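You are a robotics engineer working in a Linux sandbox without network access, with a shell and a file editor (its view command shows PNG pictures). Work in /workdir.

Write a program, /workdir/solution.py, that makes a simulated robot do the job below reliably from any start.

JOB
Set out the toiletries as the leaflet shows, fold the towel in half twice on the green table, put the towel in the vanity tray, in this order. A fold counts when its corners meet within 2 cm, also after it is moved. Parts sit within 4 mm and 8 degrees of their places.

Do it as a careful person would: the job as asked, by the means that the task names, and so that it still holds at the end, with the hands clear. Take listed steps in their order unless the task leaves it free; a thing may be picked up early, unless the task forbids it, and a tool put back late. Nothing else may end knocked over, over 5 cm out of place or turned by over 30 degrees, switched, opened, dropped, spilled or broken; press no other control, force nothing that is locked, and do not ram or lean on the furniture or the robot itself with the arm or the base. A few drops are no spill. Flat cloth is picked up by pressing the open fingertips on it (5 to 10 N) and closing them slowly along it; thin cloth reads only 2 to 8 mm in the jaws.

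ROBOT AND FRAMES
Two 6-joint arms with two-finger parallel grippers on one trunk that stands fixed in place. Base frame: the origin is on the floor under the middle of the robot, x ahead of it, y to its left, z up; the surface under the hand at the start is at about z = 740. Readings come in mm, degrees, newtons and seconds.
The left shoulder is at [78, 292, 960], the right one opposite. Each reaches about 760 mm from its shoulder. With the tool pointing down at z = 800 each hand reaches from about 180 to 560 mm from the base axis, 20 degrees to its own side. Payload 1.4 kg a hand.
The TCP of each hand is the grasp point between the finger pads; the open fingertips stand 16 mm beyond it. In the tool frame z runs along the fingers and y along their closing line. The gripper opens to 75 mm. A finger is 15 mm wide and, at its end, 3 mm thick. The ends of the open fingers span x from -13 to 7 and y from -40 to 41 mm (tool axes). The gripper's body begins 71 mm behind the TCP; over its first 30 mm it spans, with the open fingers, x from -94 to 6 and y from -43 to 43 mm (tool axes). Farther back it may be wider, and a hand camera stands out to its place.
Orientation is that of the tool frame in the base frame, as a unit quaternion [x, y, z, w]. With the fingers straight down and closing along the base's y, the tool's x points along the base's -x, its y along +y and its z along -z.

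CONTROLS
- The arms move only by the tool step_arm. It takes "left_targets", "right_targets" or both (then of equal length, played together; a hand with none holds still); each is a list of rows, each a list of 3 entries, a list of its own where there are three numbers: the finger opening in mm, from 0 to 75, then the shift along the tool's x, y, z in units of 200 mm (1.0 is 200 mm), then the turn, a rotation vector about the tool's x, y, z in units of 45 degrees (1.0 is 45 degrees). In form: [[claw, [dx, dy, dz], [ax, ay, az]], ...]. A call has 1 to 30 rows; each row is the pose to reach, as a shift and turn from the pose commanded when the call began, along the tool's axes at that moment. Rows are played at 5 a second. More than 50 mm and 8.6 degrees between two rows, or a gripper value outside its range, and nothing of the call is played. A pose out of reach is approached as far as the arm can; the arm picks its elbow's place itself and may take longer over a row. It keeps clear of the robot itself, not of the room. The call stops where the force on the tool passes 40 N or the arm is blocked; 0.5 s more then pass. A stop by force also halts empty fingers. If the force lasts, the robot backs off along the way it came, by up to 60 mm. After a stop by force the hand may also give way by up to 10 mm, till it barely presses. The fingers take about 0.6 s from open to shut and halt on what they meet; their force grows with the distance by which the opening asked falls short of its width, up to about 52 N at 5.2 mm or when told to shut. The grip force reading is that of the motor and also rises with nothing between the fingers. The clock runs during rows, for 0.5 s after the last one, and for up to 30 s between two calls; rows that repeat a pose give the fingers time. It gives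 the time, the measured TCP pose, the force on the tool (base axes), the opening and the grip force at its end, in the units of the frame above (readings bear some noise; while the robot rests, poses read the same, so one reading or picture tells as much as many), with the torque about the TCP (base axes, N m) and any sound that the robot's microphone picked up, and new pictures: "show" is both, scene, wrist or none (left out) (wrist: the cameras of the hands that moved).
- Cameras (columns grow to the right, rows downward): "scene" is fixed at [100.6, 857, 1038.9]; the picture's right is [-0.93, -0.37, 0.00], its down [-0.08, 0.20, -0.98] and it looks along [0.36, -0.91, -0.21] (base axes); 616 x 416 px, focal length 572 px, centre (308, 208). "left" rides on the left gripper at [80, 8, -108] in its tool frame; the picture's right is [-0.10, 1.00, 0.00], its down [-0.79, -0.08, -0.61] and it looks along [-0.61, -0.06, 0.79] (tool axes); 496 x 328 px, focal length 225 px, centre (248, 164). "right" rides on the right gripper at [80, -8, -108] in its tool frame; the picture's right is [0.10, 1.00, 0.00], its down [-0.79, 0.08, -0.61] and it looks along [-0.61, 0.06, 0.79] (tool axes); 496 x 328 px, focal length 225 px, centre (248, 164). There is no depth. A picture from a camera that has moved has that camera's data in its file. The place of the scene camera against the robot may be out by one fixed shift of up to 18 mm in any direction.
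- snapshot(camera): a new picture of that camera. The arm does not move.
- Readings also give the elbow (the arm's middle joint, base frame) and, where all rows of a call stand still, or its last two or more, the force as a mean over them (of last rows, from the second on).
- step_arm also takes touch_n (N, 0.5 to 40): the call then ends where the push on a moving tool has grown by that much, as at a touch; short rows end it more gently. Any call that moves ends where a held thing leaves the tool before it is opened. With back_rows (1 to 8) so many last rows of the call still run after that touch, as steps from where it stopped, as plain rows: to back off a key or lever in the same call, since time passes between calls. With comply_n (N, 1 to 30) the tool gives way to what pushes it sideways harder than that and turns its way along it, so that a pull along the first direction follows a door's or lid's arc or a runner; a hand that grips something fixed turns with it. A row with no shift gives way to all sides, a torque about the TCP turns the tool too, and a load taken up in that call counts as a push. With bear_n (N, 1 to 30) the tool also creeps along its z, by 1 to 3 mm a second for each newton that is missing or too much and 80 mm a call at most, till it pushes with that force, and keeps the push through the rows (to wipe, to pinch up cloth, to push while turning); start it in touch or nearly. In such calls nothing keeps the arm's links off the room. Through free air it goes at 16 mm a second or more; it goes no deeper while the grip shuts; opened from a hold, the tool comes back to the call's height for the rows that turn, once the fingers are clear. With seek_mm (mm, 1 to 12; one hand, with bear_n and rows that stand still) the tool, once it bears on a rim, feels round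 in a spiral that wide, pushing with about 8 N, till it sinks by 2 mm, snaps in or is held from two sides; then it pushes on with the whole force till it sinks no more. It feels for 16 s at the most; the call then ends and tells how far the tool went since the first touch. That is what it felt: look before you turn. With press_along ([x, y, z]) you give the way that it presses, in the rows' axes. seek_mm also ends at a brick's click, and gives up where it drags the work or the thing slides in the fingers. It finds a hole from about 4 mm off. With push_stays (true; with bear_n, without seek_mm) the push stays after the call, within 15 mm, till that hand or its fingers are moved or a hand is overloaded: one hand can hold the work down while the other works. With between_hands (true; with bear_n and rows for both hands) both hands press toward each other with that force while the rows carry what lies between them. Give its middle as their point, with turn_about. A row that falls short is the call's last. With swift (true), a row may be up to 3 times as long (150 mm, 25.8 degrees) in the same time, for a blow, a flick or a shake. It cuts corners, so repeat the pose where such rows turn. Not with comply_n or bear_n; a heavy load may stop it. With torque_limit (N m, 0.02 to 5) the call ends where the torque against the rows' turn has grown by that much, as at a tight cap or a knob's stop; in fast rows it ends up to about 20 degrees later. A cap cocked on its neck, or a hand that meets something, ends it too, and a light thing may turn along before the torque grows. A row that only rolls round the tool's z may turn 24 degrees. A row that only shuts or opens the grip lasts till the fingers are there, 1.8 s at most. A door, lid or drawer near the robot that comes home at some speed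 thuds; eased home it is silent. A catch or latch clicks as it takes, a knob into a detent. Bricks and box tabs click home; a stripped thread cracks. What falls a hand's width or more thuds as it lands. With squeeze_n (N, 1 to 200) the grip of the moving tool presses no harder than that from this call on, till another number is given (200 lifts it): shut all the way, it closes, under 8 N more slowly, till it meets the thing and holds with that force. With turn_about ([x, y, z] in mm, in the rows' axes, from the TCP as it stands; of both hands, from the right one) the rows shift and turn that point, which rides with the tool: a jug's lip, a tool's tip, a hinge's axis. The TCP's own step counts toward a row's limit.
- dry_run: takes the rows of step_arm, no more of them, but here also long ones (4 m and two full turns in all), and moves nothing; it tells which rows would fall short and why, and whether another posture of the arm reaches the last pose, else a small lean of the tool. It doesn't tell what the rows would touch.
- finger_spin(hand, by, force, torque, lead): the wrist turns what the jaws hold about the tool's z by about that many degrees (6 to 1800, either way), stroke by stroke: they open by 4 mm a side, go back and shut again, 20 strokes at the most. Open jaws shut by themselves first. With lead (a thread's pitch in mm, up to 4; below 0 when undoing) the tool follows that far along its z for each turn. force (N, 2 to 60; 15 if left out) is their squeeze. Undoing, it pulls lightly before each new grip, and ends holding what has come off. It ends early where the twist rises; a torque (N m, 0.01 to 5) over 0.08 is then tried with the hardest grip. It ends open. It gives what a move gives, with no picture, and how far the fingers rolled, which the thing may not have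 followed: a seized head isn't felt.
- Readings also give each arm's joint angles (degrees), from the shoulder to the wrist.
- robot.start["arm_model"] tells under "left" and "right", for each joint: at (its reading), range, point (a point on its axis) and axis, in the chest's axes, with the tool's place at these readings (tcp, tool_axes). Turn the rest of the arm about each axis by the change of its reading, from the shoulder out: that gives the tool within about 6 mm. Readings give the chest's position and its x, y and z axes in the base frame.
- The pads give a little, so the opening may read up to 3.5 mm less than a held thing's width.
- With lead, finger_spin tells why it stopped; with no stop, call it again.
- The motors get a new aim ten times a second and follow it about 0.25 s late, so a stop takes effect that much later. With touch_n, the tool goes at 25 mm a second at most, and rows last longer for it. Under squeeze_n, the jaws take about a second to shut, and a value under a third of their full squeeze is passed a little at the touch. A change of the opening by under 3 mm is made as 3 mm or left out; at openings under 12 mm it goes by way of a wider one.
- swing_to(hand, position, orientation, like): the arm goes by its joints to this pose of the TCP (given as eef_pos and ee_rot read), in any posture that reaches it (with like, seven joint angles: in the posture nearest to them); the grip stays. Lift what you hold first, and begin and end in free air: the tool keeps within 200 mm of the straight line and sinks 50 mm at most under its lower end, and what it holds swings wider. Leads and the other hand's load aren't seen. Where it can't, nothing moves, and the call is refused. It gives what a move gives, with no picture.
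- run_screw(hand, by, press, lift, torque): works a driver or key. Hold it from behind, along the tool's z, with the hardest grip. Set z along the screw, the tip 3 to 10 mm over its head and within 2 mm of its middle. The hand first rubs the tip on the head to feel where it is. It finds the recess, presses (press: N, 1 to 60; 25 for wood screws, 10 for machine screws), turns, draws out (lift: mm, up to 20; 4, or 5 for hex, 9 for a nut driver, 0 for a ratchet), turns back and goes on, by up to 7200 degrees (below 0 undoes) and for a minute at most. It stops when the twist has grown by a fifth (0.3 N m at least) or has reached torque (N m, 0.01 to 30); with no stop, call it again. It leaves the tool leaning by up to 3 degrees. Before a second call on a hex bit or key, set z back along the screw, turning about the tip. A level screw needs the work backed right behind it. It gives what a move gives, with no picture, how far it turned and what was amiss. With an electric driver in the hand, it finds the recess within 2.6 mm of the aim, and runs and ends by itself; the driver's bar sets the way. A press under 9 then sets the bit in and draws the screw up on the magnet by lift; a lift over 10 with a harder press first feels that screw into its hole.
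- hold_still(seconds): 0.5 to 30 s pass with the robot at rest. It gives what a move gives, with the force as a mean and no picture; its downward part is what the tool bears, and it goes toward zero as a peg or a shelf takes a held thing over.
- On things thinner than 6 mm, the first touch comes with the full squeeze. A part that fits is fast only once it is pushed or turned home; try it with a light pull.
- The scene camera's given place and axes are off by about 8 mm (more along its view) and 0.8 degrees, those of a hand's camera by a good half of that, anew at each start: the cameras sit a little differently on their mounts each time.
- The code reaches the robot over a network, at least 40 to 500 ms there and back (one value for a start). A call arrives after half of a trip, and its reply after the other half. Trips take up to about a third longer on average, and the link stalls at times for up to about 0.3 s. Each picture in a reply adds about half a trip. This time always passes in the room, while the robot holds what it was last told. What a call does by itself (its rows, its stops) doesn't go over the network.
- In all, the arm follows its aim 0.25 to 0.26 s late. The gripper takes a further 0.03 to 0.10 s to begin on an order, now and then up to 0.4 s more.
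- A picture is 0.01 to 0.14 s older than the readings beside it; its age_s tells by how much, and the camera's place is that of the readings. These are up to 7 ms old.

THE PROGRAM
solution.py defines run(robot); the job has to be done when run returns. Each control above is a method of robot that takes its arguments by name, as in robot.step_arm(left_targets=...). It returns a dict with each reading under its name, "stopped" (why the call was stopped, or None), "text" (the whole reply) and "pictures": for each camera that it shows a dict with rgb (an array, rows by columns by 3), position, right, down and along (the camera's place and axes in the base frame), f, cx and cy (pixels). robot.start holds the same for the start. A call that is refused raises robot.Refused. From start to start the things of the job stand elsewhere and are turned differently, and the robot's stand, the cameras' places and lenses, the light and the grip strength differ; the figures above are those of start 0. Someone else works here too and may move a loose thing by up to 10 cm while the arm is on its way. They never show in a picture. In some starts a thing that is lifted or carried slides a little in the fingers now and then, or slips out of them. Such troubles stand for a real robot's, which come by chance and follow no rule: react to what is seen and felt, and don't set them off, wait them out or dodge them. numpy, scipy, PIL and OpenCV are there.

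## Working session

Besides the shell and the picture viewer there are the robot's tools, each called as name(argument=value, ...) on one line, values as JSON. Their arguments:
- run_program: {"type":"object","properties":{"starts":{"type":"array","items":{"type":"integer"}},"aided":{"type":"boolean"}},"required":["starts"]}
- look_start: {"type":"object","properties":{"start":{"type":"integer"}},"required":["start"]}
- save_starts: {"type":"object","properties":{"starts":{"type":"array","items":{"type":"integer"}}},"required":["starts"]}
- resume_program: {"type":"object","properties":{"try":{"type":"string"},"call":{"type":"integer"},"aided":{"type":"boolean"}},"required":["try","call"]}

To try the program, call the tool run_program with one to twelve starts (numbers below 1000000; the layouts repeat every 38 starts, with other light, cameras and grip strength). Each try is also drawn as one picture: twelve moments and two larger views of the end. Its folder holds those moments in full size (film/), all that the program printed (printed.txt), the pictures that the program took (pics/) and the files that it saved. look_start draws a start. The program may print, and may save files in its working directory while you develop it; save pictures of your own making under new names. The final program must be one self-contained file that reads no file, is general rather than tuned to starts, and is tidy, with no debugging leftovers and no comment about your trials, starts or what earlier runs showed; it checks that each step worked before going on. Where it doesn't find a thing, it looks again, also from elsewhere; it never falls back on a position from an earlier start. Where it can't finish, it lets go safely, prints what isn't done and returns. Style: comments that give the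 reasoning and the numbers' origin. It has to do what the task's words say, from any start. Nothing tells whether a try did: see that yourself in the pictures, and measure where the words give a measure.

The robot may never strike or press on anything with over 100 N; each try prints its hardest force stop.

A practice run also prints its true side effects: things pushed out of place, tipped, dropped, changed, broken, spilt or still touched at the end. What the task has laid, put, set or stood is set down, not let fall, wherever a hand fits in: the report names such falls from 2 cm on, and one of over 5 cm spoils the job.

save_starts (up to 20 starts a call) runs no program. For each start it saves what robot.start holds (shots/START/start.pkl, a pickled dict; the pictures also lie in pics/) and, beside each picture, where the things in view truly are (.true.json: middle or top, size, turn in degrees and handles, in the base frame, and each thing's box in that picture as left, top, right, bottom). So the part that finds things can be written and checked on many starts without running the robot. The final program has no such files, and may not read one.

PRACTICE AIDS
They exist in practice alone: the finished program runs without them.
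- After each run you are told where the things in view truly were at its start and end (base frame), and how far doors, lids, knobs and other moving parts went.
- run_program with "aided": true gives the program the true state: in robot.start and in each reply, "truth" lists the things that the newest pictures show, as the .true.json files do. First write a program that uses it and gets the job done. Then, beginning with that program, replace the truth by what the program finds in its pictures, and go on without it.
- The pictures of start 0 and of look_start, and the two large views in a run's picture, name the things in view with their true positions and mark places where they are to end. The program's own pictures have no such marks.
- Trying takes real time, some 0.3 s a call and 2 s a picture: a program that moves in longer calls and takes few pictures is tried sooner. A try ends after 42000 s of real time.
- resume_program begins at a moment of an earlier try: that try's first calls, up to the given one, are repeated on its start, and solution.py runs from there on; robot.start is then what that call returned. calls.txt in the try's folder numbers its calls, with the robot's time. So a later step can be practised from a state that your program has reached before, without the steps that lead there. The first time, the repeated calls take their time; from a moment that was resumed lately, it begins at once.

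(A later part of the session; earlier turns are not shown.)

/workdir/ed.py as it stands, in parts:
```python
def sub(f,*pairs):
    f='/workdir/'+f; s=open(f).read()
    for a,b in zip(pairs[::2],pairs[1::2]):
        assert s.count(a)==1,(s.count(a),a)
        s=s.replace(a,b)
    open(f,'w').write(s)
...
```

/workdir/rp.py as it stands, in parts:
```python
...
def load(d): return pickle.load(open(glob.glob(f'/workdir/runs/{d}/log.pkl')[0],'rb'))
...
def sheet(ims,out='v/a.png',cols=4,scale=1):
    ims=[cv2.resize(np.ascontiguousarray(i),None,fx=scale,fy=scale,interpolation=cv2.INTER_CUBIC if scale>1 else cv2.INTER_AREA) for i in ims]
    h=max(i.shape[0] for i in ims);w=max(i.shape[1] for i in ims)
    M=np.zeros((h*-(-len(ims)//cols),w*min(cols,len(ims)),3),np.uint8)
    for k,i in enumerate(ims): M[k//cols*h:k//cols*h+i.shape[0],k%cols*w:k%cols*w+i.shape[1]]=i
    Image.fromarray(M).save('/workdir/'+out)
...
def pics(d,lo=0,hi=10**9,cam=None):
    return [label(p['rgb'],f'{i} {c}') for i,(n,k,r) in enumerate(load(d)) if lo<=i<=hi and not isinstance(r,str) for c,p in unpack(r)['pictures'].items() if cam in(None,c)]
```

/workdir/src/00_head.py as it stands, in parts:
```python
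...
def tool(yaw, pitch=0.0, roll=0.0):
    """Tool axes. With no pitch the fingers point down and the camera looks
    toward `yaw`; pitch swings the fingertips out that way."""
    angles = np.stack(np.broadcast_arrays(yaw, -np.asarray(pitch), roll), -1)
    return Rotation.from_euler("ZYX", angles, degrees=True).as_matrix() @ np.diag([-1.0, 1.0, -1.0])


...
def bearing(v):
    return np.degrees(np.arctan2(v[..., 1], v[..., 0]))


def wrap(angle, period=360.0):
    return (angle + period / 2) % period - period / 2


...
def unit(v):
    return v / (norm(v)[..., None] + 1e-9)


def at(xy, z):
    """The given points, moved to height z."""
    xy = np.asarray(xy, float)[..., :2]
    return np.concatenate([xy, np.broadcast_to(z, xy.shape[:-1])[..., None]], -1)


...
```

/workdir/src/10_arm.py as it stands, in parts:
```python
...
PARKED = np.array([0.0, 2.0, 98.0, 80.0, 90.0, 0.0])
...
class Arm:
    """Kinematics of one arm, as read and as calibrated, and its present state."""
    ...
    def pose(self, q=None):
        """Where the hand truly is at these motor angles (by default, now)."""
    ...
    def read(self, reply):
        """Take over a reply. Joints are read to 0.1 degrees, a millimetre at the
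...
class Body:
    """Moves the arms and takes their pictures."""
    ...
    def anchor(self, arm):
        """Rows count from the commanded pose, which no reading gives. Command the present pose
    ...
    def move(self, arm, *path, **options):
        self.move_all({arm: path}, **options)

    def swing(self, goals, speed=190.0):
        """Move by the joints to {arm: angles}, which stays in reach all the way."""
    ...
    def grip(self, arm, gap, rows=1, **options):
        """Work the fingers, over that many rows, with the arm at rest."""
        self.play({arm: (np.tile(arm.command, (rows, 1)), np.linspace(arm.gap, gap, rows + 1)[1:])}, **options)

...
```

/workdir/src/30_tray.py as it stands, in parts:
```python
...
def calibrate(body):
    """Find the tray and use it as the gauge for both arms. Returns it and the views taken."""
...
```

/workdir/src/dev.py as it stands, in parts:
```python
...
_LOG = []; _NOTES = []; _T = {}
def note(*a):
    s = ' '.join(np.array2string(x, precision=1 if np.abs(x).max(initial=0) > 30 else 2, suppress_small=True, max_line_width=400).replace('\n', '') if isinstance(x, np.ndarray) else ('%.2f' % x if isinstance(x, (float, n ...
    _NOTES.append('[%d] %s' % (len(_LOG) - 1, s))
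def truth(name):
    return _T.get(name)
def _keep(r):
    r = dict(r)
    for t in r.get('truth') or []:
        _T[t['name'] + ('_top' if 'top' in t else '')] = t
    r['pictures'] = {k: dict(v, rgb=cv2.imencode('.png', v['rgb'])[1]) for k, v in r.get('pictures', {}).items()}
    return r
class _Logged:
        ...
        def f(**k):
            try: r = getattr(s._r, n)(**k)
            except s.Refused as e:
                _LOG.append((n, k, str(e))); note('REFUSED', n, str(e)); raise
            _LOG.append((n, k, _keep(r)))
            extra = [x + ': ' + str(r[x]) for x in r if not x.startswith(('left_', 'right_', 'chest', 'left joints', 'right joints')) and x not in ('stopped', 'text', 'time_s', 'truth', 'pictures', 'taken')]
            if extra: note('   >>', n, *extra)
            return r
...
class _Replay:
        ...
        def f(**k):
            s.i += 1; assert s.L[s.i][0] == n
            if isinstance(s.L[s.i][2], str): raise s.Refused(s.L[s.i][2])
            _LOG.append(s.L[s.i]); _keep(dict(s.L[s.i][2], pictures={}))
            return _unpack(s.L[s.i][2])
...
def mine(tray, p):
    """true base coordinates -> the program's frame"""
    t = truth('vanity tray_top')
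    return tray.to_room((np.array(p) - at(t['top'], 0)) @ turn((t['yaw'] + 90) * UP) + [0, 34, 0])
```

```bash
cd /workdir && cat src/dev.py build.py rp.py ed.py exp/e2.py
```

```text
# ======== development only
import pickle as _pickle, time as _time, traceback as _tb, zlib as _zlib
_LOG = []; _NOTES = []; _T = {}
def note(*a):
    s = ' '.join(np.array2string(x, precision=1 if np.abs(x).max(initial=0) > 30 else 2, suppress_small=True, max_line_width=400).replace('\n', '') if isinstance(x, np.ndarray) else ('%.2f' % x if isinstance(x, (float, np.floating)) else str(x)) for x in a)
    _NOTES.append('[%d] %s' % (len(_LOG) - 1, s))
def truth(name):
    return _T.get(name)
def _keep(r):
    r = dict(r)
    for t in r.get('truth') or []:
        _T[t['name'] + ('_top' if 'top' in t else '')] = t
    r['pictures'] = {k: dict(v, rgb=cv2.imencode('.png', v['rgb'])[1]) for k, v in r.get('pictures', {}).items()}
    return r
class _Logged:
    def __init__(s, robot):
        s._r = robot; s.start = robot.start; s.Refused = robot.Refused; _LOG.append(('start', {}, _keep(robot.start)))
    def __getattr__(s, n):
        def f(**k):
            try: r = getattr(s._r, n)(**k)
            except s.Refused as e:
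                _LOG.append((n, k, str(e))); note('REFUSED', n, str(e)); raise
            _LOG.append((n, k, _keep(r)))
            extra = [x + ': ' + str(r[x]) for x in r if not x.startswith(('left_', 'right_', 'chest', 'left joints', 'right joints')) and x not in ('stopped', 'text', 'time_s', 'truth', 'pictures', 'taken')]
            if extra: note('   >>', n, *extra)
            return r
        return f
_run = run
def run(robot):
    t = _time.time(); c = _time.process_time()
    try: _run(_Logged(robot))
    except Exception:
        note(_tb.format_exc()); print(_tb.format_exc()[-300:])
    note('real', _time.time() - t, 'cpu', _time.process_time() - c)
    _pickle.dump(_LOG, open('log.pkl', 'wb')); open('notes.txt', 'w').write('\n'.join(_NOTES) + '\n')

def _unpack(r):
    return dict(r, pictures={k: dict(v, rgb=cv2.imdecode(v['rgb'], 1)) for k, v in r['pictures'].items()})
class _Replay:
    class Refused(Exception): pass
    def __init__(s, d): s.L = _pickle.load(open('/workdir/runs/%s/log.pkl' % d, 'rb')); s.i = 0; s.start = _unpack(s.L[0][2])
    def __getattr__(s, n):
        def f(**k):
            s.i += 1; assert s.L[s.i][0] == n
            if isinstance(s.L[s.i][2], str): raise s.Refused(s.L[s.i][2])
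            _LOG.append(s.L[s.i]); _keep(dict(s.L[s.i][2], pictures={}))
            return _unpack(s.L[s.i][2])
        return f
def mine(tray, p):
    """true base coordinates -> the program's frame"""
    t = truth('vanity tray_top')
    return tray.to_room((np.array(p) - at(t['top'], 0)) @ turn((t['yaw'] + 90) * UP) + [0, 34, 0])
"""build.py [exp file] | build.py final"""
import sys,glob
arg=sys.argv[1] if len(sys.argv)>1 else None
src=''.join(open(f).read() for f in sorted(glob.glob('/workdir/src/[0-9]*.py')))
if arg=='final':
    src=''.join(l for l in src.splitlines(True) if not l.rstrip().endswith('#dbg')).rstrip()+'\n'
else:
    if arg: src+=open(arg).read()
    src+=open('/workdir/src/dev.py').read()
compile(src,'solution.py','exec')
open('/workdir/solution.py','w').write(src)
"""offline helpers: load the sources and replay a logged try"""
import glob,pickle,sys,numpy as np,cv2
from PIL import Image
np.set_printoptions(linewidth=200,suppress=True,precision=2)
for _f in sorted(glob.glob('/workdir/src/[0-9]*.py')): exec(compile(open(_f).read(),_f,'exec'))
if 'run' not in globals(): run=None
exec(open('/workdir/src/dev.py').read())
NOTES=_NOTES
class End(BaseException): pass
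def unpack(r):
    return dict(r,pictures={k:dict(v,rgb=cv2.imdecode(v['rgb'],1)) for k,v in r['pictures'].items()})
def load(d): return pickle.load(open(glob.glob(f'/workdir/runs/{d}/log.pkl')[0],'rb'))
class Replay:
    class Refused(Exception): pass
    def __init__(s,d,stop=None): s.L=load(d); s.i=0; s.start=unpack(s.L[0][2]); s.stop=stop or len(s.L)
    def __getattr__(s,n):
        def f(**k):
            s.i+=1
            if s.i>=min(len(s.L),s.stop+1) or s.L[s.i][0]!=n: raise End(f'{s.i} {n}')
            r=s.L[s.i][2]
            if isinstance(r,str): raise s.Refused(r)
            return unpack(r)
        return f
def sheet(ims,out='v/a.png',cols=4,scale=1):
    ims=[cv2.resize(np.ascontiguousarray(i),None,fx=scale,fy=scale,interpolation=cv2.INTER_CUBIC if scale>1 else cv2.INTER_AREA) for i in ims]
    h=max(i.shape[0] for i in ims);w=max(i.shape[1] for i in ims)
    M=np.zeros((h*-(-len(ims)//cols),w*min(cols,len(ims)),3),np.uint8)
    for k,i in enumerate(ims): M[k//cols*h:k//cols*h+i.shape[0],k%cols*w:k%cols*w+i.shape[1]]=i
    Image.fromarray(M).save('/workdir/'+out)
def label(im,t):
    im=np.ascontiguousarray(im).copy(); cv2.putText(im,str(t),(4,14),0,0.5,(255,255,0)); return im
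def pics(d,lo=0,hi=10**9,cam=None):
    return [label(p['rgb'],f'{i} {c}') for i,(n,k,r) in enumerate(load(d)) if lo<=i<=hi and not isinstance(r,str) for c,p in unpack(r)['pictures'].items() if cam in(None,c)]
def sub(f,*pairs):
    f='/workdir/'+f; s=open(f).read()
    for a,b in zip(pairs[::2],pairs[1::2]):
        assert s.count(a)==1,(s.count(a),a)
        s=s.replace(a,b)
    open(f,'w').write(s)
def between(f,a,b,new):
    f='/workdir/'+f; s=open(f).read(); assert s.count(a)==1,(s.count(a),a); i=s.index(a); j=s.index(b,i) if b else len(s)
    open(f,'w').write(s[:i]+new+s[j:])
def run(robot):
    import os
    note('workdir', os.path.exists('/workdir/runs'), os.getcwd())
    body = Body(robot)
    tray, views = calibrate(body)
    body.swing({a: PARKED for a in body.arms})
    L, Rt = body.arms
    def st(tag, *cams):
        for c in cams or ('scene',): robot.snapshot(camera=c)
        t = truth('towel'); note(tag, mine(tray, t['own_corners']).round(), t['lies_open'], t['top_z'], 'gap', L.opening, 'tcp', L.pose()[0], L.force)
        return mine(tray, t['own_corners']), mine(tray, t['centre'])
    C, c = st('start', 'left')
    k = norm(C - c).argmax()
    inw = unit(at(c - C[k], 0))
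    g = C[k] + 28 * inw
    R = tool(wrap(bearing(inw), 180), 0)
    body.move(L, (at(g, 850), R, 36), (at(g, 790), R))
    st('above', 'left', 'scene')
    body.move(L, (at(g, 748), R), speed=50)
    st('pressed', 'left', 'scene')
    body.grip(L, 0, rows=8)
    st('shut', 'left', 'scene')
    body.move(L, (at(g, 830), R), speed=80)
    st('up', 'left', 'scene')
    body.move(L, (at(c - [60, 0, 0], 950), tool(0, 10)), (at(c - [60, 0, 0], 1180), tool(0, 50)))
    st('high', 'left', 'scene')
    body.move(L, (at(c - [60, 0, 0], 1260), tool(0, 70)))
    body.move(Rt, (np.array([330, -40, 980.]), tool(65, 50)))
    st('higher', 'right', 'scene')
    body.swing({Rt: PARKED})
    body.move(L, (np.array([480, 120, 1150.]), tool(0, 45)), (np.array([450, 330, 920.]), tool(0, 20)), (np.array([430, 600, 790.]), tool(10, 10)))
    st('laid', 'scene')
    body.grip(L, 60)
    body.move(L, (np.array([430, 600, 860.]), tool(10, 10)))
    body.swing({L: PARKED})
    st('end', 'left', 'scene')
```

```bash
cd /workdir && cat runs/009_start13/notes.txt | tail -30; cat runs/009_start13/calls.txt | head -60; ls runs/009_start13 runs/009_start13/film
```

```text
[0] workdir True /workdir/runs/009_start13
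[10] cal view right [ 16.8  23.9  88.9  63.8  82.4 -79.1] 164 52 True
[12] cal view right [ 24.8  -4.   52.3  78.5 113.2 -74.2] 126 67 True
[14] cal view right [ 45.8   6.4 124.6  56.6 123.5 -55.4] 162 70 True
[16] cal view right [  8.7  -2.8 123.8  35.6  55.5   6.2] 142 72 True
[18] cal view right [ 16.6  10.8 105.9  49.5  94.   24.7] 167 65 True
[20] cal view right [ 56.9  41.7  60.2  80.5 113.5  65.9] 140 64 True
[22] cal view right [16.4 -3.1 62.4 65.8 62.7 83.6] 152 64 True
[24] cal view left [ 30.6   5.8 116.1  48.2  59.7 -81.6] 153 73 True
[26] cal view left [ 21.7   0.7  45.   71.3  85.8 -81.5] 212 73 True
[28] cal view left [ 35.1  20.9  76.1  27.9 102.6 -62.8] 203 73 True
[30] cal view left [ 58.3  35.4  54.8  83.   87.1 -24.7] 99 23 True
[32] cal view left [  7.   -0.5 111.2  67.2  73.7  36.7] 124 24 True
[34] cal view left [ 42.5   6.3 105.1  25.3  64.9  38.7] 146 77 True
[36] cal view left [38.3 38.8 65.2 66.2 89.4 43.8] 174 73 True
[36] adjust [4.03 1.59 4.32 3.54 2.75 3.02 5.02 3.23 3.77 5.9  2.92 3.1  3.29 4.53 2.26] [ 462.2 -125.     0.2    0.4   -0.1   -0.1    0.5    0.8   -1.3   -6.2   -0.5   -0.6   -0.2    0.1   -0.2    2.6    4.9    3.4    0.1    0.    -0.     3.8    1.4    3.1    6.2    0.5   -2.5   -0.2    0.1   -0.3   -2.    -4.6   -2.6]
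[38] start [[489. 322. 743.] [548. 204. 743.] [489. 183. 768.] [390. 400. 743.]] 0.30 817.00 gap 74.90 tcp [286.1 301.9 999.9] [ 1.5 -0.8  0.9]
[41] above [[489. 322. 743.] [548. 204. 743.] [489. 183. 768.] [390. 400. 743.]] 0.30 817.00 gap 36.20 tcp [407.6 377.9 788.8] [-0.8 -0.9  1.9]
[44] pressed [[489. 322. 743.] [548. 204. 743.] [489. 183. 768.] [391. 400. 743.]] 0.30 817.00 gap 36.00 tcp [408.  378.8 758.3] [-0.6 -1.6  9.6]
[47] shut [[489. 322. 743.] [548. 204. 743.] [489. 183. 768.] [388. 400. 743.]] 0.30 817.00 gap 0.00 tcp [415.3 383.9 758.1] [0.4 0.1 8.2]
[50] up [[489. 322. 743.] [548. 204. 743.] [489. 183. 768.] [387. 401. 743.]] 0.30 816.00 gap 0.00 tcp [406.4 377.7 828.7] [-0.9 -0.3 -2.1]
[53] high [[489. 322. 743.] [548. 204. 743.] [489. 183. 768.] [387. 401. 743.]] 0.30 816.00 gap 0.00 tcp [ 419.4  289.  1179.9] [ 0.1  0.8 -1.6]
[57] higher [[489. 322. 743.] [548. 204. 743.] [489. 183. 768.] [387. 401. 743.]] 0.30 816.00 gap 0.00 tcp [ 419.6  289.  1258. ] [2.2 1.2 2.3]
[60] laid [[489. 322. 743.] [548. 204. 743.] [489. 183. 768.] [387. 401. 743.]] 0.30 816.00 gap 0.00 tcp [429.8 599.4 791.7] [-5.3 -5.   0.2]
[65] end [[489. 322. 743.] [548. 204. 743.] [489. 183. 768.] [387. 401. 743.]] 0.30 816.00 gap 59.80 tcp [ 285.3  301.4 1001.1] [2.6 0.9 0.9]
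[65] real 100.86 cpu 3.08
1 0.8 s swing_to
2 1.6 s swing_to
3 3.5 s step_arm
4 3.6 s snapshot
5 3.7 s snapshot
6 5.9 s step_arm
7 6.0 s snapshot
8 6.2 s snapshot
9 9.4 s step_arm
10 9.6 s snapshot
11 13.1 s step_arm
12 13.2 s snapshot
13 16.8 s step_arm
14 16.9 s snapshot
15 22.2 s step_arm
16 22.3 s snapshot
17 24.9 s step_arm
18 25.0 s snapshot
19 27.5 s step_arm
20 27.6 s snapshot
21 32.0 s step_arm
22 32.1 s snapshot
23 37.5 s step_arm
24 37.5 s snapshot
25 41.6 s step_arm
26 41.7 s snapshot
27 44.7 s step_arm
28 44.8 s snapshot
29 47.8 s step_arm
30 48.0 s snapshot
31 52.8 s step_arm
32 52.9 s snapshot
33 55.9 s step_arm
34 56.0 s snapshot
35 58.8 s step_arm
36 58.9 s snapshot
37 62.3 s step_arm
38 62.4 s snapshot
39 65.7 s step_arm
40 65.8 s snapshot
41 66.0 s snapshot
42 68.1 s step_arm
43 68.2 s snapshot
44 68.3 s snapshot
45 72.2 s step_arm
46 72.3 s snapshot
47 72.5 s snapshot
48 74.6 s step_arm
49 74.7 s snapshot
50 74.9 s snapshot
51 79.4 s step_arm
52 79.5 s snapshot
53 79.7 s snapshot
54 81.6 s step_arm
55 85.4 s step_arm
56 85.5 s snapshot
57 85.7 s snapshot
58 89.4 s step_arm
59 96.0 s step_arm
60 96.1 s snapshot
runs/009_start13:
calls.txt
film
film.png
log.pkl
notes.txt
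pics
printed.txt
solution.py

runs/009_start13/film:
00_0s.png
01_13s.png
02_28s.png
03_45s.png
04_59s.png
05_66s.png
06_68s.png
07_75s.png
08_85s.png
09_96s.png
10_102s.png
11_103s.png
```

```bash
cd /workdir && python3 -c "
from rp import *
ims=pics('009_start13',36,52)
print(len(ims))
sheet(ims,cols=3,scale=1)
"
```

```text
11
```

View /workdir/v/a.png

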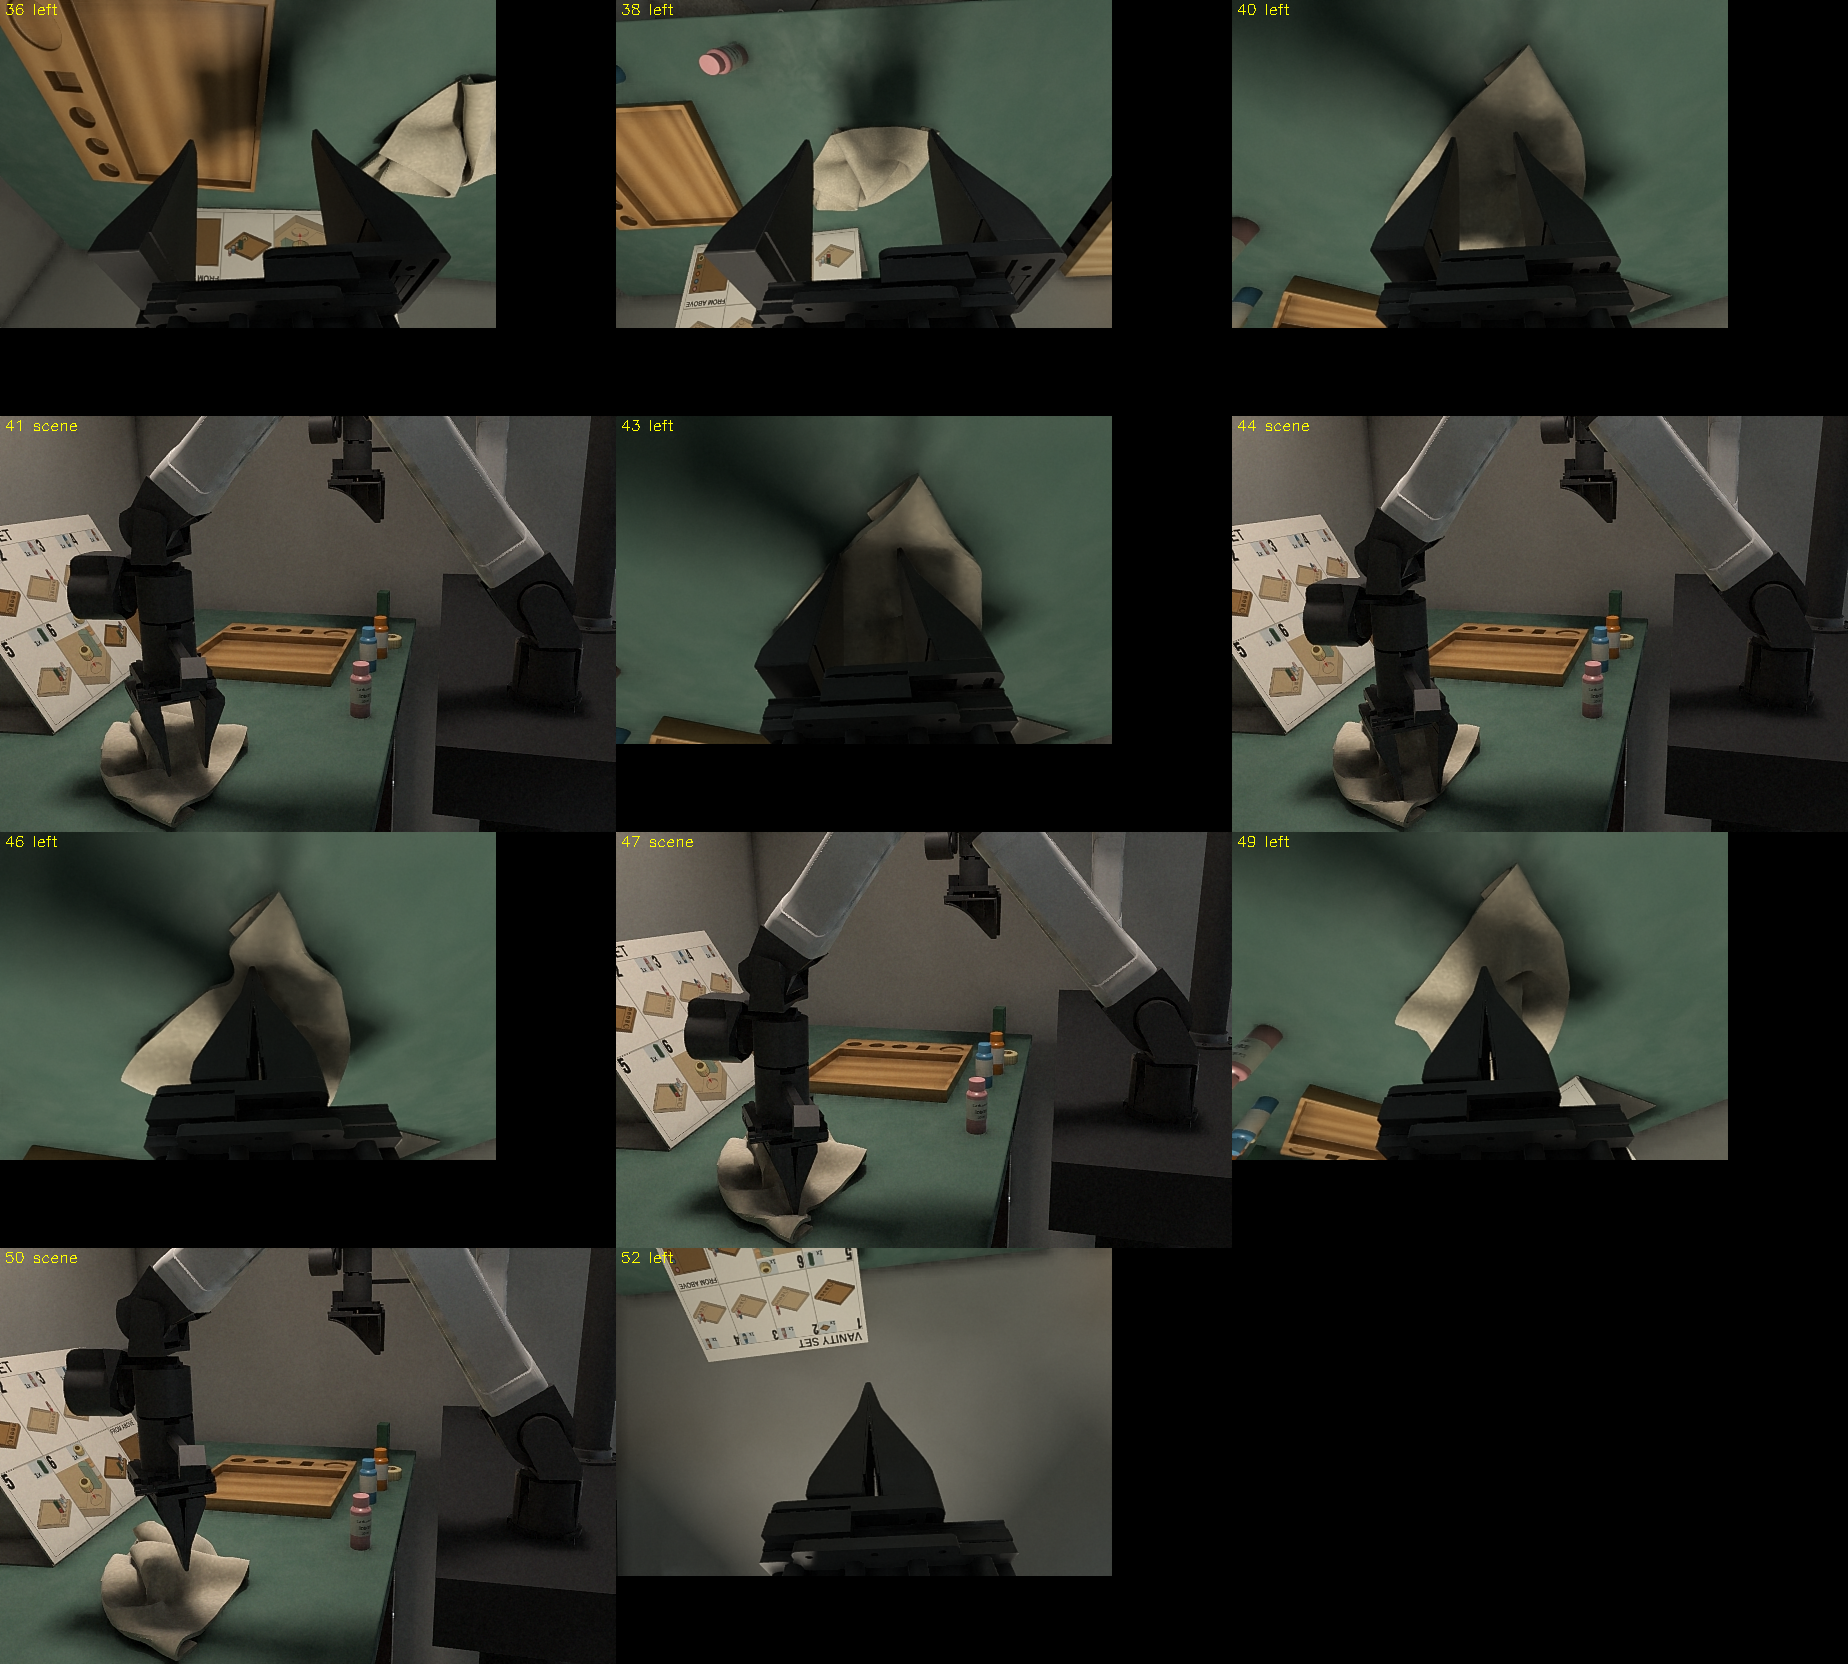

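```bash
cd /workdir && cat >> src/dev.py <<'EOF'
_KEPT = {}; _SNAPS = {}
def keep(**k): _KEPT.update(k)
def _snap():
    import copy
    if 'body' in _KEPT: _SNAPS[len(_LOG) - 1] = [copy.deepcopy(a.__dict__) for a in _KEPT['body'].arms]
def _dump_state():
    _snap()
    _pickle.dump((_SNAPS, {k: (type(v).__name__, {a: b for a, b in v.__dict__.items() if isinstance(b, (np.ndarray, float, int, str, bool, np.floating))}) for k, v in _KEPT.items() if k != 'body'}), open('state.pkl', 'wb'))
def resume(robot, d, call):
    """body and kept objects as they were after that call of that try"""
    snaps, objs = _pickle.load(open('/workdir/runs/%s/state.pkl' % d, 'rb'))
    L = _pickle.load(open('/workdir/runs/%s/log.pkl' % d, 'rb'))
    del _LOG[:]; _T.clear()
    for e in L[:call + 1]:
        _LOG.append(e if len(_LOG) == 0 or isinstance(e[2], str) else (e[0], e[1], dict(e[2], pictures={})))
        if not isinstance(e[2], str): _keep(dict(e[2], pictures={}))
    body = Body.__new__(Body); body.robot = robot; body.arms = []
    for s in snaps[call]:
        a = Arm.__new__(Arm); a.__dict__.update(s); a.read(robot.start); body.arms.append(a)
    body.left, body.right = body.arms
    out = {}
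    for k, (c, s) in objs.items():
        o = globals()[c].__new__(globals()[c]); o.__dict__.update(s); out[k] = o
    keep(body=body, **out)
    return body, out
EOF
python3 - <<'EOF'
from ed import *
sub('src/dev.py',"        def f(**k):\n            try: r = getattr","        def f(**k):\n            _snap()\n            try: r = getattr",
"    _pickle.dump(_LOG, open('log.pkl', 'wb'));","    _dump_state(); _pickle.dump(_LOG, open('log.pkl', 'wb'));")
EOF
cat > exp/e3.py <<'EOF'
def run(robot):
    body = Body(robot)
    tray, views = calibrate(body)
    keep(body=body, tray=tray)
    body.swing({a: PARKED for a in body.arms})
    L, Rt = body.arms
    def st(tag, *cams):
        for c in cams or ('scene',): robot.snapshot(camera=c)
        t = truth('towel'); note(tag, mine(tray, t['own_corners']).round(), t['lies_open'], t['top_z'], 'gap', L.opening, 'tcp', L.pose()[0], L.force)
        return mine(tray, t['own_corners']), mine(tray, t['centre'])
    C, c = st('start', 'left')
    note(truth('towel'))
    for inside, gap, mode, side in ((28, 60, 'bear', 0), (28, 60, 'z', 0), (40, 75, 'bear', 0), (15, 50, 'bear', 90), (15, 50, 'z', 90), (15, 50, 'bear', 0)):
        C, c = st('try %s' % ((inside, gap, mode, side),), 'left')
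        k = 3
        inw = unit(at(c - C[k], 0))
        g = C[k] + inside * inw
        R = tool(wrap(bearing(inw) + side, 180), 0)
        body.move(L, (at(g, 850), R, gap), (at(g, 790), R))
        if mode == 'bear':
            body.move(L, (at(g, 762), R), speed=50)
            body.grip(L, gap, rows=6, bear_n=5)
            st('pressed', 'left')
            body.grip(L, 0, rows=15, bear_n=5)
            st('shut', 'left')
            body.anchor(L)
        else:
            body.move(L, (at(g, 752), R), speed=50)
            st('pressed', 'left')
            body.grip(L, 0, rows=15)
            st('shut', 'left')
        body.move(L, (at(g, 800), R), speed=80)
        st('up', 'left', 'scene')
        body.move(L, (at(g, 765), R), speed=80)
        body.grip(L, 50)
        body.move(L, (at(g, 850), R), speed=80)
EOF
python3 build.py exp/e3.py
```

```text
(no output)
```

run_program(starts=[13,0], aided=true)

```text
start 13: the program ran to its end; ended at 115 s after 71 calls; force stops 0; side effects: van towel is still touched; picture: runs/010_start13/film.png
truly, at the start (base frame, mm): lotion bottle middle [270.0, 115.0, 779.0], turned -143.0 degrees; mouthwash bottle middle [284.0, -80.0, 779.0], turned -58.0 degrees; bath gel bottle middle [272.0, -160.0, 779.0], turned 47.0 degrees; dental kit middle [286.0, -343.0, 785.0], turned 84.0 degrees; wrapped soap middle [260.0, -235.0, 750.0], turned -89.0 degrees; towel middle [490.0, 289.0, 761.0], its own corners [[498.0, 322.0, 743.0], [557.0, 204.0, 743.0], [498.0, 183.0, 768.0], [399.0, 400.0, 743.0]], 30% lying open; green table top [580.0, 170.0, 740.0], turned -90.0 degrees; vanity tray top [470.0, -91.0, 746.0], turned -90.0 degrees; vanity tray middle [470.0, -125.0, 752.0], turned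 -90.0 degrees
truly, at the end (base frame, mm): lotion bottle middle [270.0, 115.0, 779.0], turned -143.0 degrees; mouthwash bottle middle [284.0, -80.0, 779.0], turned -58.0 degrees; bath gel bottle middle [272.0, -160.0, 779.0], turned 47.0 degrees; dental kit middle [286.0, -343.0, 785.0], turned 84.0 degrees; wrapped soap middle [260.0, -235.0, 750.0], turned -89.0 degrees; towel middle [487.0, 291.0, 761.0], its own corners [[498.0, 322.0, 743.0], [557.0, 204.0, 743.0], [494.0, 182.0, 763.0], [383.0, 413.0, 745.0]], 28% lying open; green table top [580.0, 170.0, 740.0], turned -90.0 degrees; vanity tray top [470.0, -91.0, 746.0], turned -90.0 degrees; vanity tray middle [470.0, -125.0, 752.0], turned -90.0 degrees
^^^^^^^^^^^^^^^^^^^^^^^^^^^^^^^^^^^^^^^^^^^^^^^^^
  File "solution.py", line 250, in play
    raise Failure("a move was stopped: " + str(reply["stopped"]))
<run_path>.Failure: a move was stopped: stopped in row 13 (left hand): the held thing left the tool; the commanded pose is now the measured one

start 0: the program ran to its end; ended at 188 s after 118 calls; force stops 0; side effects: none; picture: runs/010_start0/film.png
truly, at the start (base frame, mm): lotion bottle middle [371.0, 185.0, 779.0], turned 177.0 degrees; mouthwash bottle middle [467.0, 154.0, 779.0], turned 16.0 degrees; bath gel bottle middle [321.0, -171.0, 779.0], turned -171.0 degrees; dental kit middle [473.0, -358.0, 785.0], turned 52.0 degrees; wrapped soap middle [318.0, 3.0, 750.0], turned -2.0 degrees; towel middle [483.0, 265.0, 760.0], its own corners [[502.0, 305.0, 743.0], [526.0, 184.0, 744.0], [438.0, 149.0, 744.0], [431.0, 386.0, 743.0]], 31% lying open; green table top [630.0, 170.0, 740.0], turned -90.0 degrees; vanity tray top [520.0, -91.0, 746.0], turned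 -90.0 degrees; vanity tray middle [520.0, -125.0, 752.0], turned -90.0 degrees
truly, at the end (base frame, mm): lotion bottle middle [371.0, 185.0, 779.0], turned 177.0 degrees; mouthwash bottle middle [467.0, 154.0, 779.0], turned 16.0 degrees; bath gel bottle middle [321.0, -171.0, 779.0], turned -171.0 degrees; dental kit middle [473.0, -358.0, 785.0], turned 52.0 degrees; wrapped soap middle [318.0, 3.0, 750.0], turned -2.0 degrees; towel middle [473.0, 281.0, 758.0], its own corners [[503.0, 306.0, 743.0], [526.0, 186.0, 743.0], [390.0, 174.0, 743.0], [406.0, 429.0, 743.0]], 35% lying open; green table top [630.0, 170.0, 740.0], turned -90.0 degrees; vanity tray top [520.0, -91.0, 746.0], turned -90.0 degrees; vanity tray middle [520.0, -125.0, 752.0], turned -90.0 degrees
```

```bash
cd /workdir && grep -v "cal view\|adjust" runs/010_start13/notes.txt | cut -c1-420 | head -24; grep -v "cal view\|adjust" runs/010_start0/notes.txt | cut -c1-220; python3 -c "
from rp import *
ims=pics('010_start0',40,120,'left')
print(len(ims))
sheet(ims[:-0 or None],cols=4,scale=0.9)
"
```

```text
[38] start [[489. 322. 743.] [548. 204. 743.] [490. 183. 768.] [390. 400. 743.]] 0.30 817.00 gap 74.90 tcp [ 286.6  302.2 1000.8] [ 3.5 -0.6  1.9]
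[38] {'name': 'towel', 'centre': [490.0, 289.0, 761.0], 'corners': [[527.0, 365.0, 762.0], [409.0, 431.0, 743.0], [399.0, 240.0, 755.0], [548.0, 178.0, 757.0]], 'top_z': 817.0, 'own_corners': [[498.0, 322.0, 743.0], [557.0, 204.0, 743.0], [498.0, 183.0, 768.0], [399.0, 400.0, 743.0]], 'lies_open': 0.3}
[39] try (28, 60, 'bear', 0) [[489. 322. 743.] [548. 204. 743.] [490. 183. 768.] [390. 400. 743.]] 0.30 817.00 gap 74.90 tcp [ 286.6  302.2 1000.8] [ 3.5 -0.6  1.9]
[43] pressed [[489. 322. 743.] [548. 204. 743.] [490. 183. 768.] [390. 401. 743.]] 0.30 817.00 gap 58.80 tcp [407.2 379.  759.5] [-1.6 -1.   6.9]
[45] shut [[489. 322. 743.] [548. 204. 743.] [490. 183. 767.] [392. 399. 743.]] 0.29 817.00 gap 3.80 tcp [417.5 386.1 758.4] [ 0.5 -1.1  8.4]
[49] up [[489. 322. 743.] [548. 204. 743.] [490. 183. 767.] [383. 389. 782.]] 0.28 817.00 gap 3.60 tcp [408.8 378.9 799.3] [-0.2  1.9 -1.7]
[53] try (28, 60, 'z', 0) [[489. 322. 743.] [548. 204. 743.] [490. 183. 767.] [390. 400. 744.]] 0.30 817.00 gap 49.90 tcp [406.9 378.  848.8] [ 0.2  0.3 -1.7]
[56] pressed [[489. 322. 743.] [548. 204. 743.] [490. 183. 767.] [390. 400. 743.]] 0.30 817.00 gap 60.00 tcp [408.1 377.8 759.5] [-1.3 -0.7  6. ]
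[58] shut [[489. 322. 743.] [548. 204. 743.] [490. 183. 767.] [382. 385. 747.]] 0.29 818.00 gap 4.10 tcp [415.  381.8 758.9] [-2.5 -0.2  5.9]
[61] up [[489. 322. 743.] [548. 204. 743.] [490. 183. 767.] [366. 389. 747.]] 0.29 818.00 gap 4.10 tcp [408.1 378.  800.2] [ 0.6 -0.8 -2.4]
[65] try (40, 75, 'bear', 0) [[489. 322. 743.] [548. 204. 743.] [490. 184. 767.] [382. 407. 743.]] 0.31 817.00 gap 49.70 tcp [406.3 377.9 848.6] [ 0.6 -0.1 -1.1]
[69] pressed [[489. 322. 743.] [548. 204. 743.] [490. 184. 767.] [382. 419. 743.]] 0.31 817.00 gap 74.40 tcp [406.6 376.  759.6] [-2.7 -2.   5.7]
[70]    >> step_arm stopped in row 13 (left hand): the held thing left the tool; the commanded pose is now the measured one
[70] STOPPED stopped in row 13 (left hand): the held thing left the tool; the commanded pose is now the measured one
[71] Traceback (most recent call last):
  File "solution.py", line 761, in run
    try: _run(_Logged(robot))
         ~~~~^^^^^^^^^^^^^^^^
  File "solution.py", line 716, in run
    body.grip(L, 0, rows=15, bear_n=5)
    ~~~~~~~~~^^^^^^^^^^^^^^^^^^^^^^^^^
  File "solution.py", line 313, in grip
    self.play({arm: (np.tile(arm.command, (rows, 1)), np.linspace(arm.gap, gap, rows + 1)[1:])}, **options)
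    ~~~~~~~~~^^^^^^^^^^^^^^^^^^^^^^^^^^^^^^^^^^^^^^^^^^^^^^^^^^^^^^^^^^^^^^^^^^^^^^^^^^^^^^^^^^^^^^^^^^^^^^
[38] start [[490. 301. 743.] [513. 180. 744.] [425. 145. 744.] [419. 382. 743.]] 0.31 812.00 gap 75.00 tcp [281.8 297.5 997.8] [ 1.5 -1.   1.3]
[38] {'name': 'towel', 'centre': [483.0, 265.0, 760.0], 'corners': [[543.0, 322.0, 763.0], [452.0, 421.0, 757.0], [376.0, 266.0, 759.0], [516.0, 151.0, 743.0]], 'top_z': 812.0, 'own_corners': [[502.0, 305.0, 743.0], [526
[39] try (28, 60, 'bear', 0) [[490. 301. 743.] [513. 180. 744.] [425. 145. 744.] [419. 382. 743.]] 0.31 812.00 gap 75.00 tcp [281.8 297.5 997.8] [ 1.5 -1.   1.3]
[43] pressed [[490. 301. 743.] [513. 180. 744.] [425. 145. 744.] [420. 385. 743.]] 0.31 812.00 gap 57.80 tcp [433.1 357.5 756.1] [-2.3 -1.2  5.5]
[45] shut [[490. 301. 743.] [513. 180. 744.] [419. 146. 743.] [424. 383. 758.]] 0.30 813.00 gap 4.80 tcp [445.  362.2 755.5] [0.  0.3 7.1]
[49] up [[490. 301. 743.] [513. 181. 744.] [419. 146. 743.] [410. 376. 801.]] 0.30 813.00 gap 4.60 tcp [430.8 357.3 798.6] [-0.6  0.3 -2. ]
[53] try (28, 60, 'z', 0) [[490. 301. 743.] [513. 181. 744.] [420. 146. 743.] [415. 391. 743.]] 0.33 812.00 gap 50.20 tcp [429.5 356.2 849.1] [-1.5 -0.3 -2.1]
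[56] pressed [[490. 301. 743.] [513. 181. 744.] [420. 146. 743.] [416. 392. 743.]] 0.33 812.00 gap 60.10 tcp [425.6 365.1 757.6] [-1.  -1.2  5.7]
[58] shut [[490. 301. 743.] [513. 181. 744.] [419. 146. 743.] [412. 388. 743.]] 0.31 814.00 gap 4.00 tcp [432.7 368.6 757. ] [-3.3 -0.6  3.9]
[61] up [[490. 301. 743.] [513. 181. 744.] [419. 146. 743.] [402. 390. 743.]] 0.31 813.00 gap 4.00 tcp [426.4 366.1 799.2] [-2.2 -1.1 -0.7]
[65] try (40, 75, 'bear', 0) [[490. 301. 743.] [513. 181. 744.] [419. 146. 743.] [408. 398. 743.]] 0.33 813.00 gap 49.80 tcp [424.9 365.5 850.4] [ 0.  -0.1 -2.1]
[69] pressed [[490. 301. 743.] [513. 181. 744.] [419. 146. 743.] [408. 399. 743.]] 0.33 813.00 gap 74.50 tcp [424.3 362.3 756.7] [-1.1 -0.3  5.6]
[71] shut [[490. 301. 743.] [513. 181. 744.] [380. 162. 743.] [405. 389. 763.]] 0.31 810.00 gap 5.00 tcp [438.7 368.2 755.3] [-0.3 -1.1  8.9]
[75] up [[490. 301. 743.] [513. 181. 744.] [380. 161. 743.] [390. 381. 804.]] 0.30 819.00 gap 4.80 tcp [426.1 361.5 799.7] [-0.1 -0.8 -1.3]
[79] try (15, 50, 'bear', 90) [[490. 301. 743.] [513. 181. 744.] [382. 159. 743.] [385. 393. 743.]] 0.32 811.00 gap 49.80 tcp [423.3 362.  848.5] [-0.8  0.1 -2.4]
[83] pressed [[490. 301. 743.] [513. 181. 744.] [382. 159. 743.] [385. 394. 743.]] 0.32 811.00 gap 49.80 tcp [391.1 379.1 755.5] [-1.4  0.1  5.8]
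[85] shut [[490. 301. 743.] [513. 182. 744.] [383. 159. 743.] [397. 373. 741.]] 0.33 812.00 gap 5.20 tcp [393.5 375.4 751.8] [-1.7 -0.7  9.5]
[89] up [[489. 303. 743.] [513. 182. 743.] [378. 167. 743.] [394. 378. 787.]] 0.32 813.00 gap 4.60 tcp [391.3 378.9 799.9] [ 0.4 -0.4 -1.5]
[93] try (15, 50, 'z', 90) [[489. 302. 743.] [513. 182. 743.] [378. 167. 743.] [388. 418. 743.]] 0.34 808.00 gap 50.20 tcp [391.5 379.6 850. ] [-0.4 -0.6 -3.2]
[96] pressed [[489. 302. 743.] [513. 182. 743.] [378. 167. 743.] [388. 418. 743.]] 0.34 809.00 gap 50.20 tcp [395.1 404.4 757.8] [-0.5 -1.   4.5]
[98] shut [[489. 302. 743.] [513. 182. 743.] [377. 171. 743.] [398. 399. 742.]] 0.34 810.00 gap 4.00 tcp [396.2 402.1 756.1] [-1.  -2.1  6. ]
[101] up [[489. 303. 743.] [513. 182. 743.] [377. 171. 743.] [395. 400. 783.]] 0.34 808.00 gap 4.00 tcp [393.3 402.4 798.6] [ 0.3  1.1 -1.6]
[105] try (15, 50, 'bear', 0) [[491. 302. 743.] [513. 182. 743.] [377. 171. 743.] [388. 418. 743.]] 0.35 807.00 gap 50.00 tcp [394.2 404.  849.8] [-0.5 -0.6 -2. ]
[109] pressed [[491. 302. 743.] [513. 182. 743.] [377. 171. 743.] [388. 423. 743.]] 0.35 807.00 gap 49.80 tcp [394.6 404.6 757.3] [-1.  -0.3  6.2]
[111] shut [[491. 302. 743.] [513. 182. 743.] [377. 171. 743.] [381. 418. 743.]] 0.35 807.00 gap 4.00 tcp [406.4 410.9 756.3] [-0.6 -0.3  7.7]
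[115] up [[491. 302. 743.] [513. 182. 743.] [377. 171. 743.] [377. 414. 743.]] 0.34 807.00 gap 2.10 tcp [394.6 404.1 799.6] [-1.1 -0.3 -1.7]
[118] real 387.70 cpu 3.44
23
```

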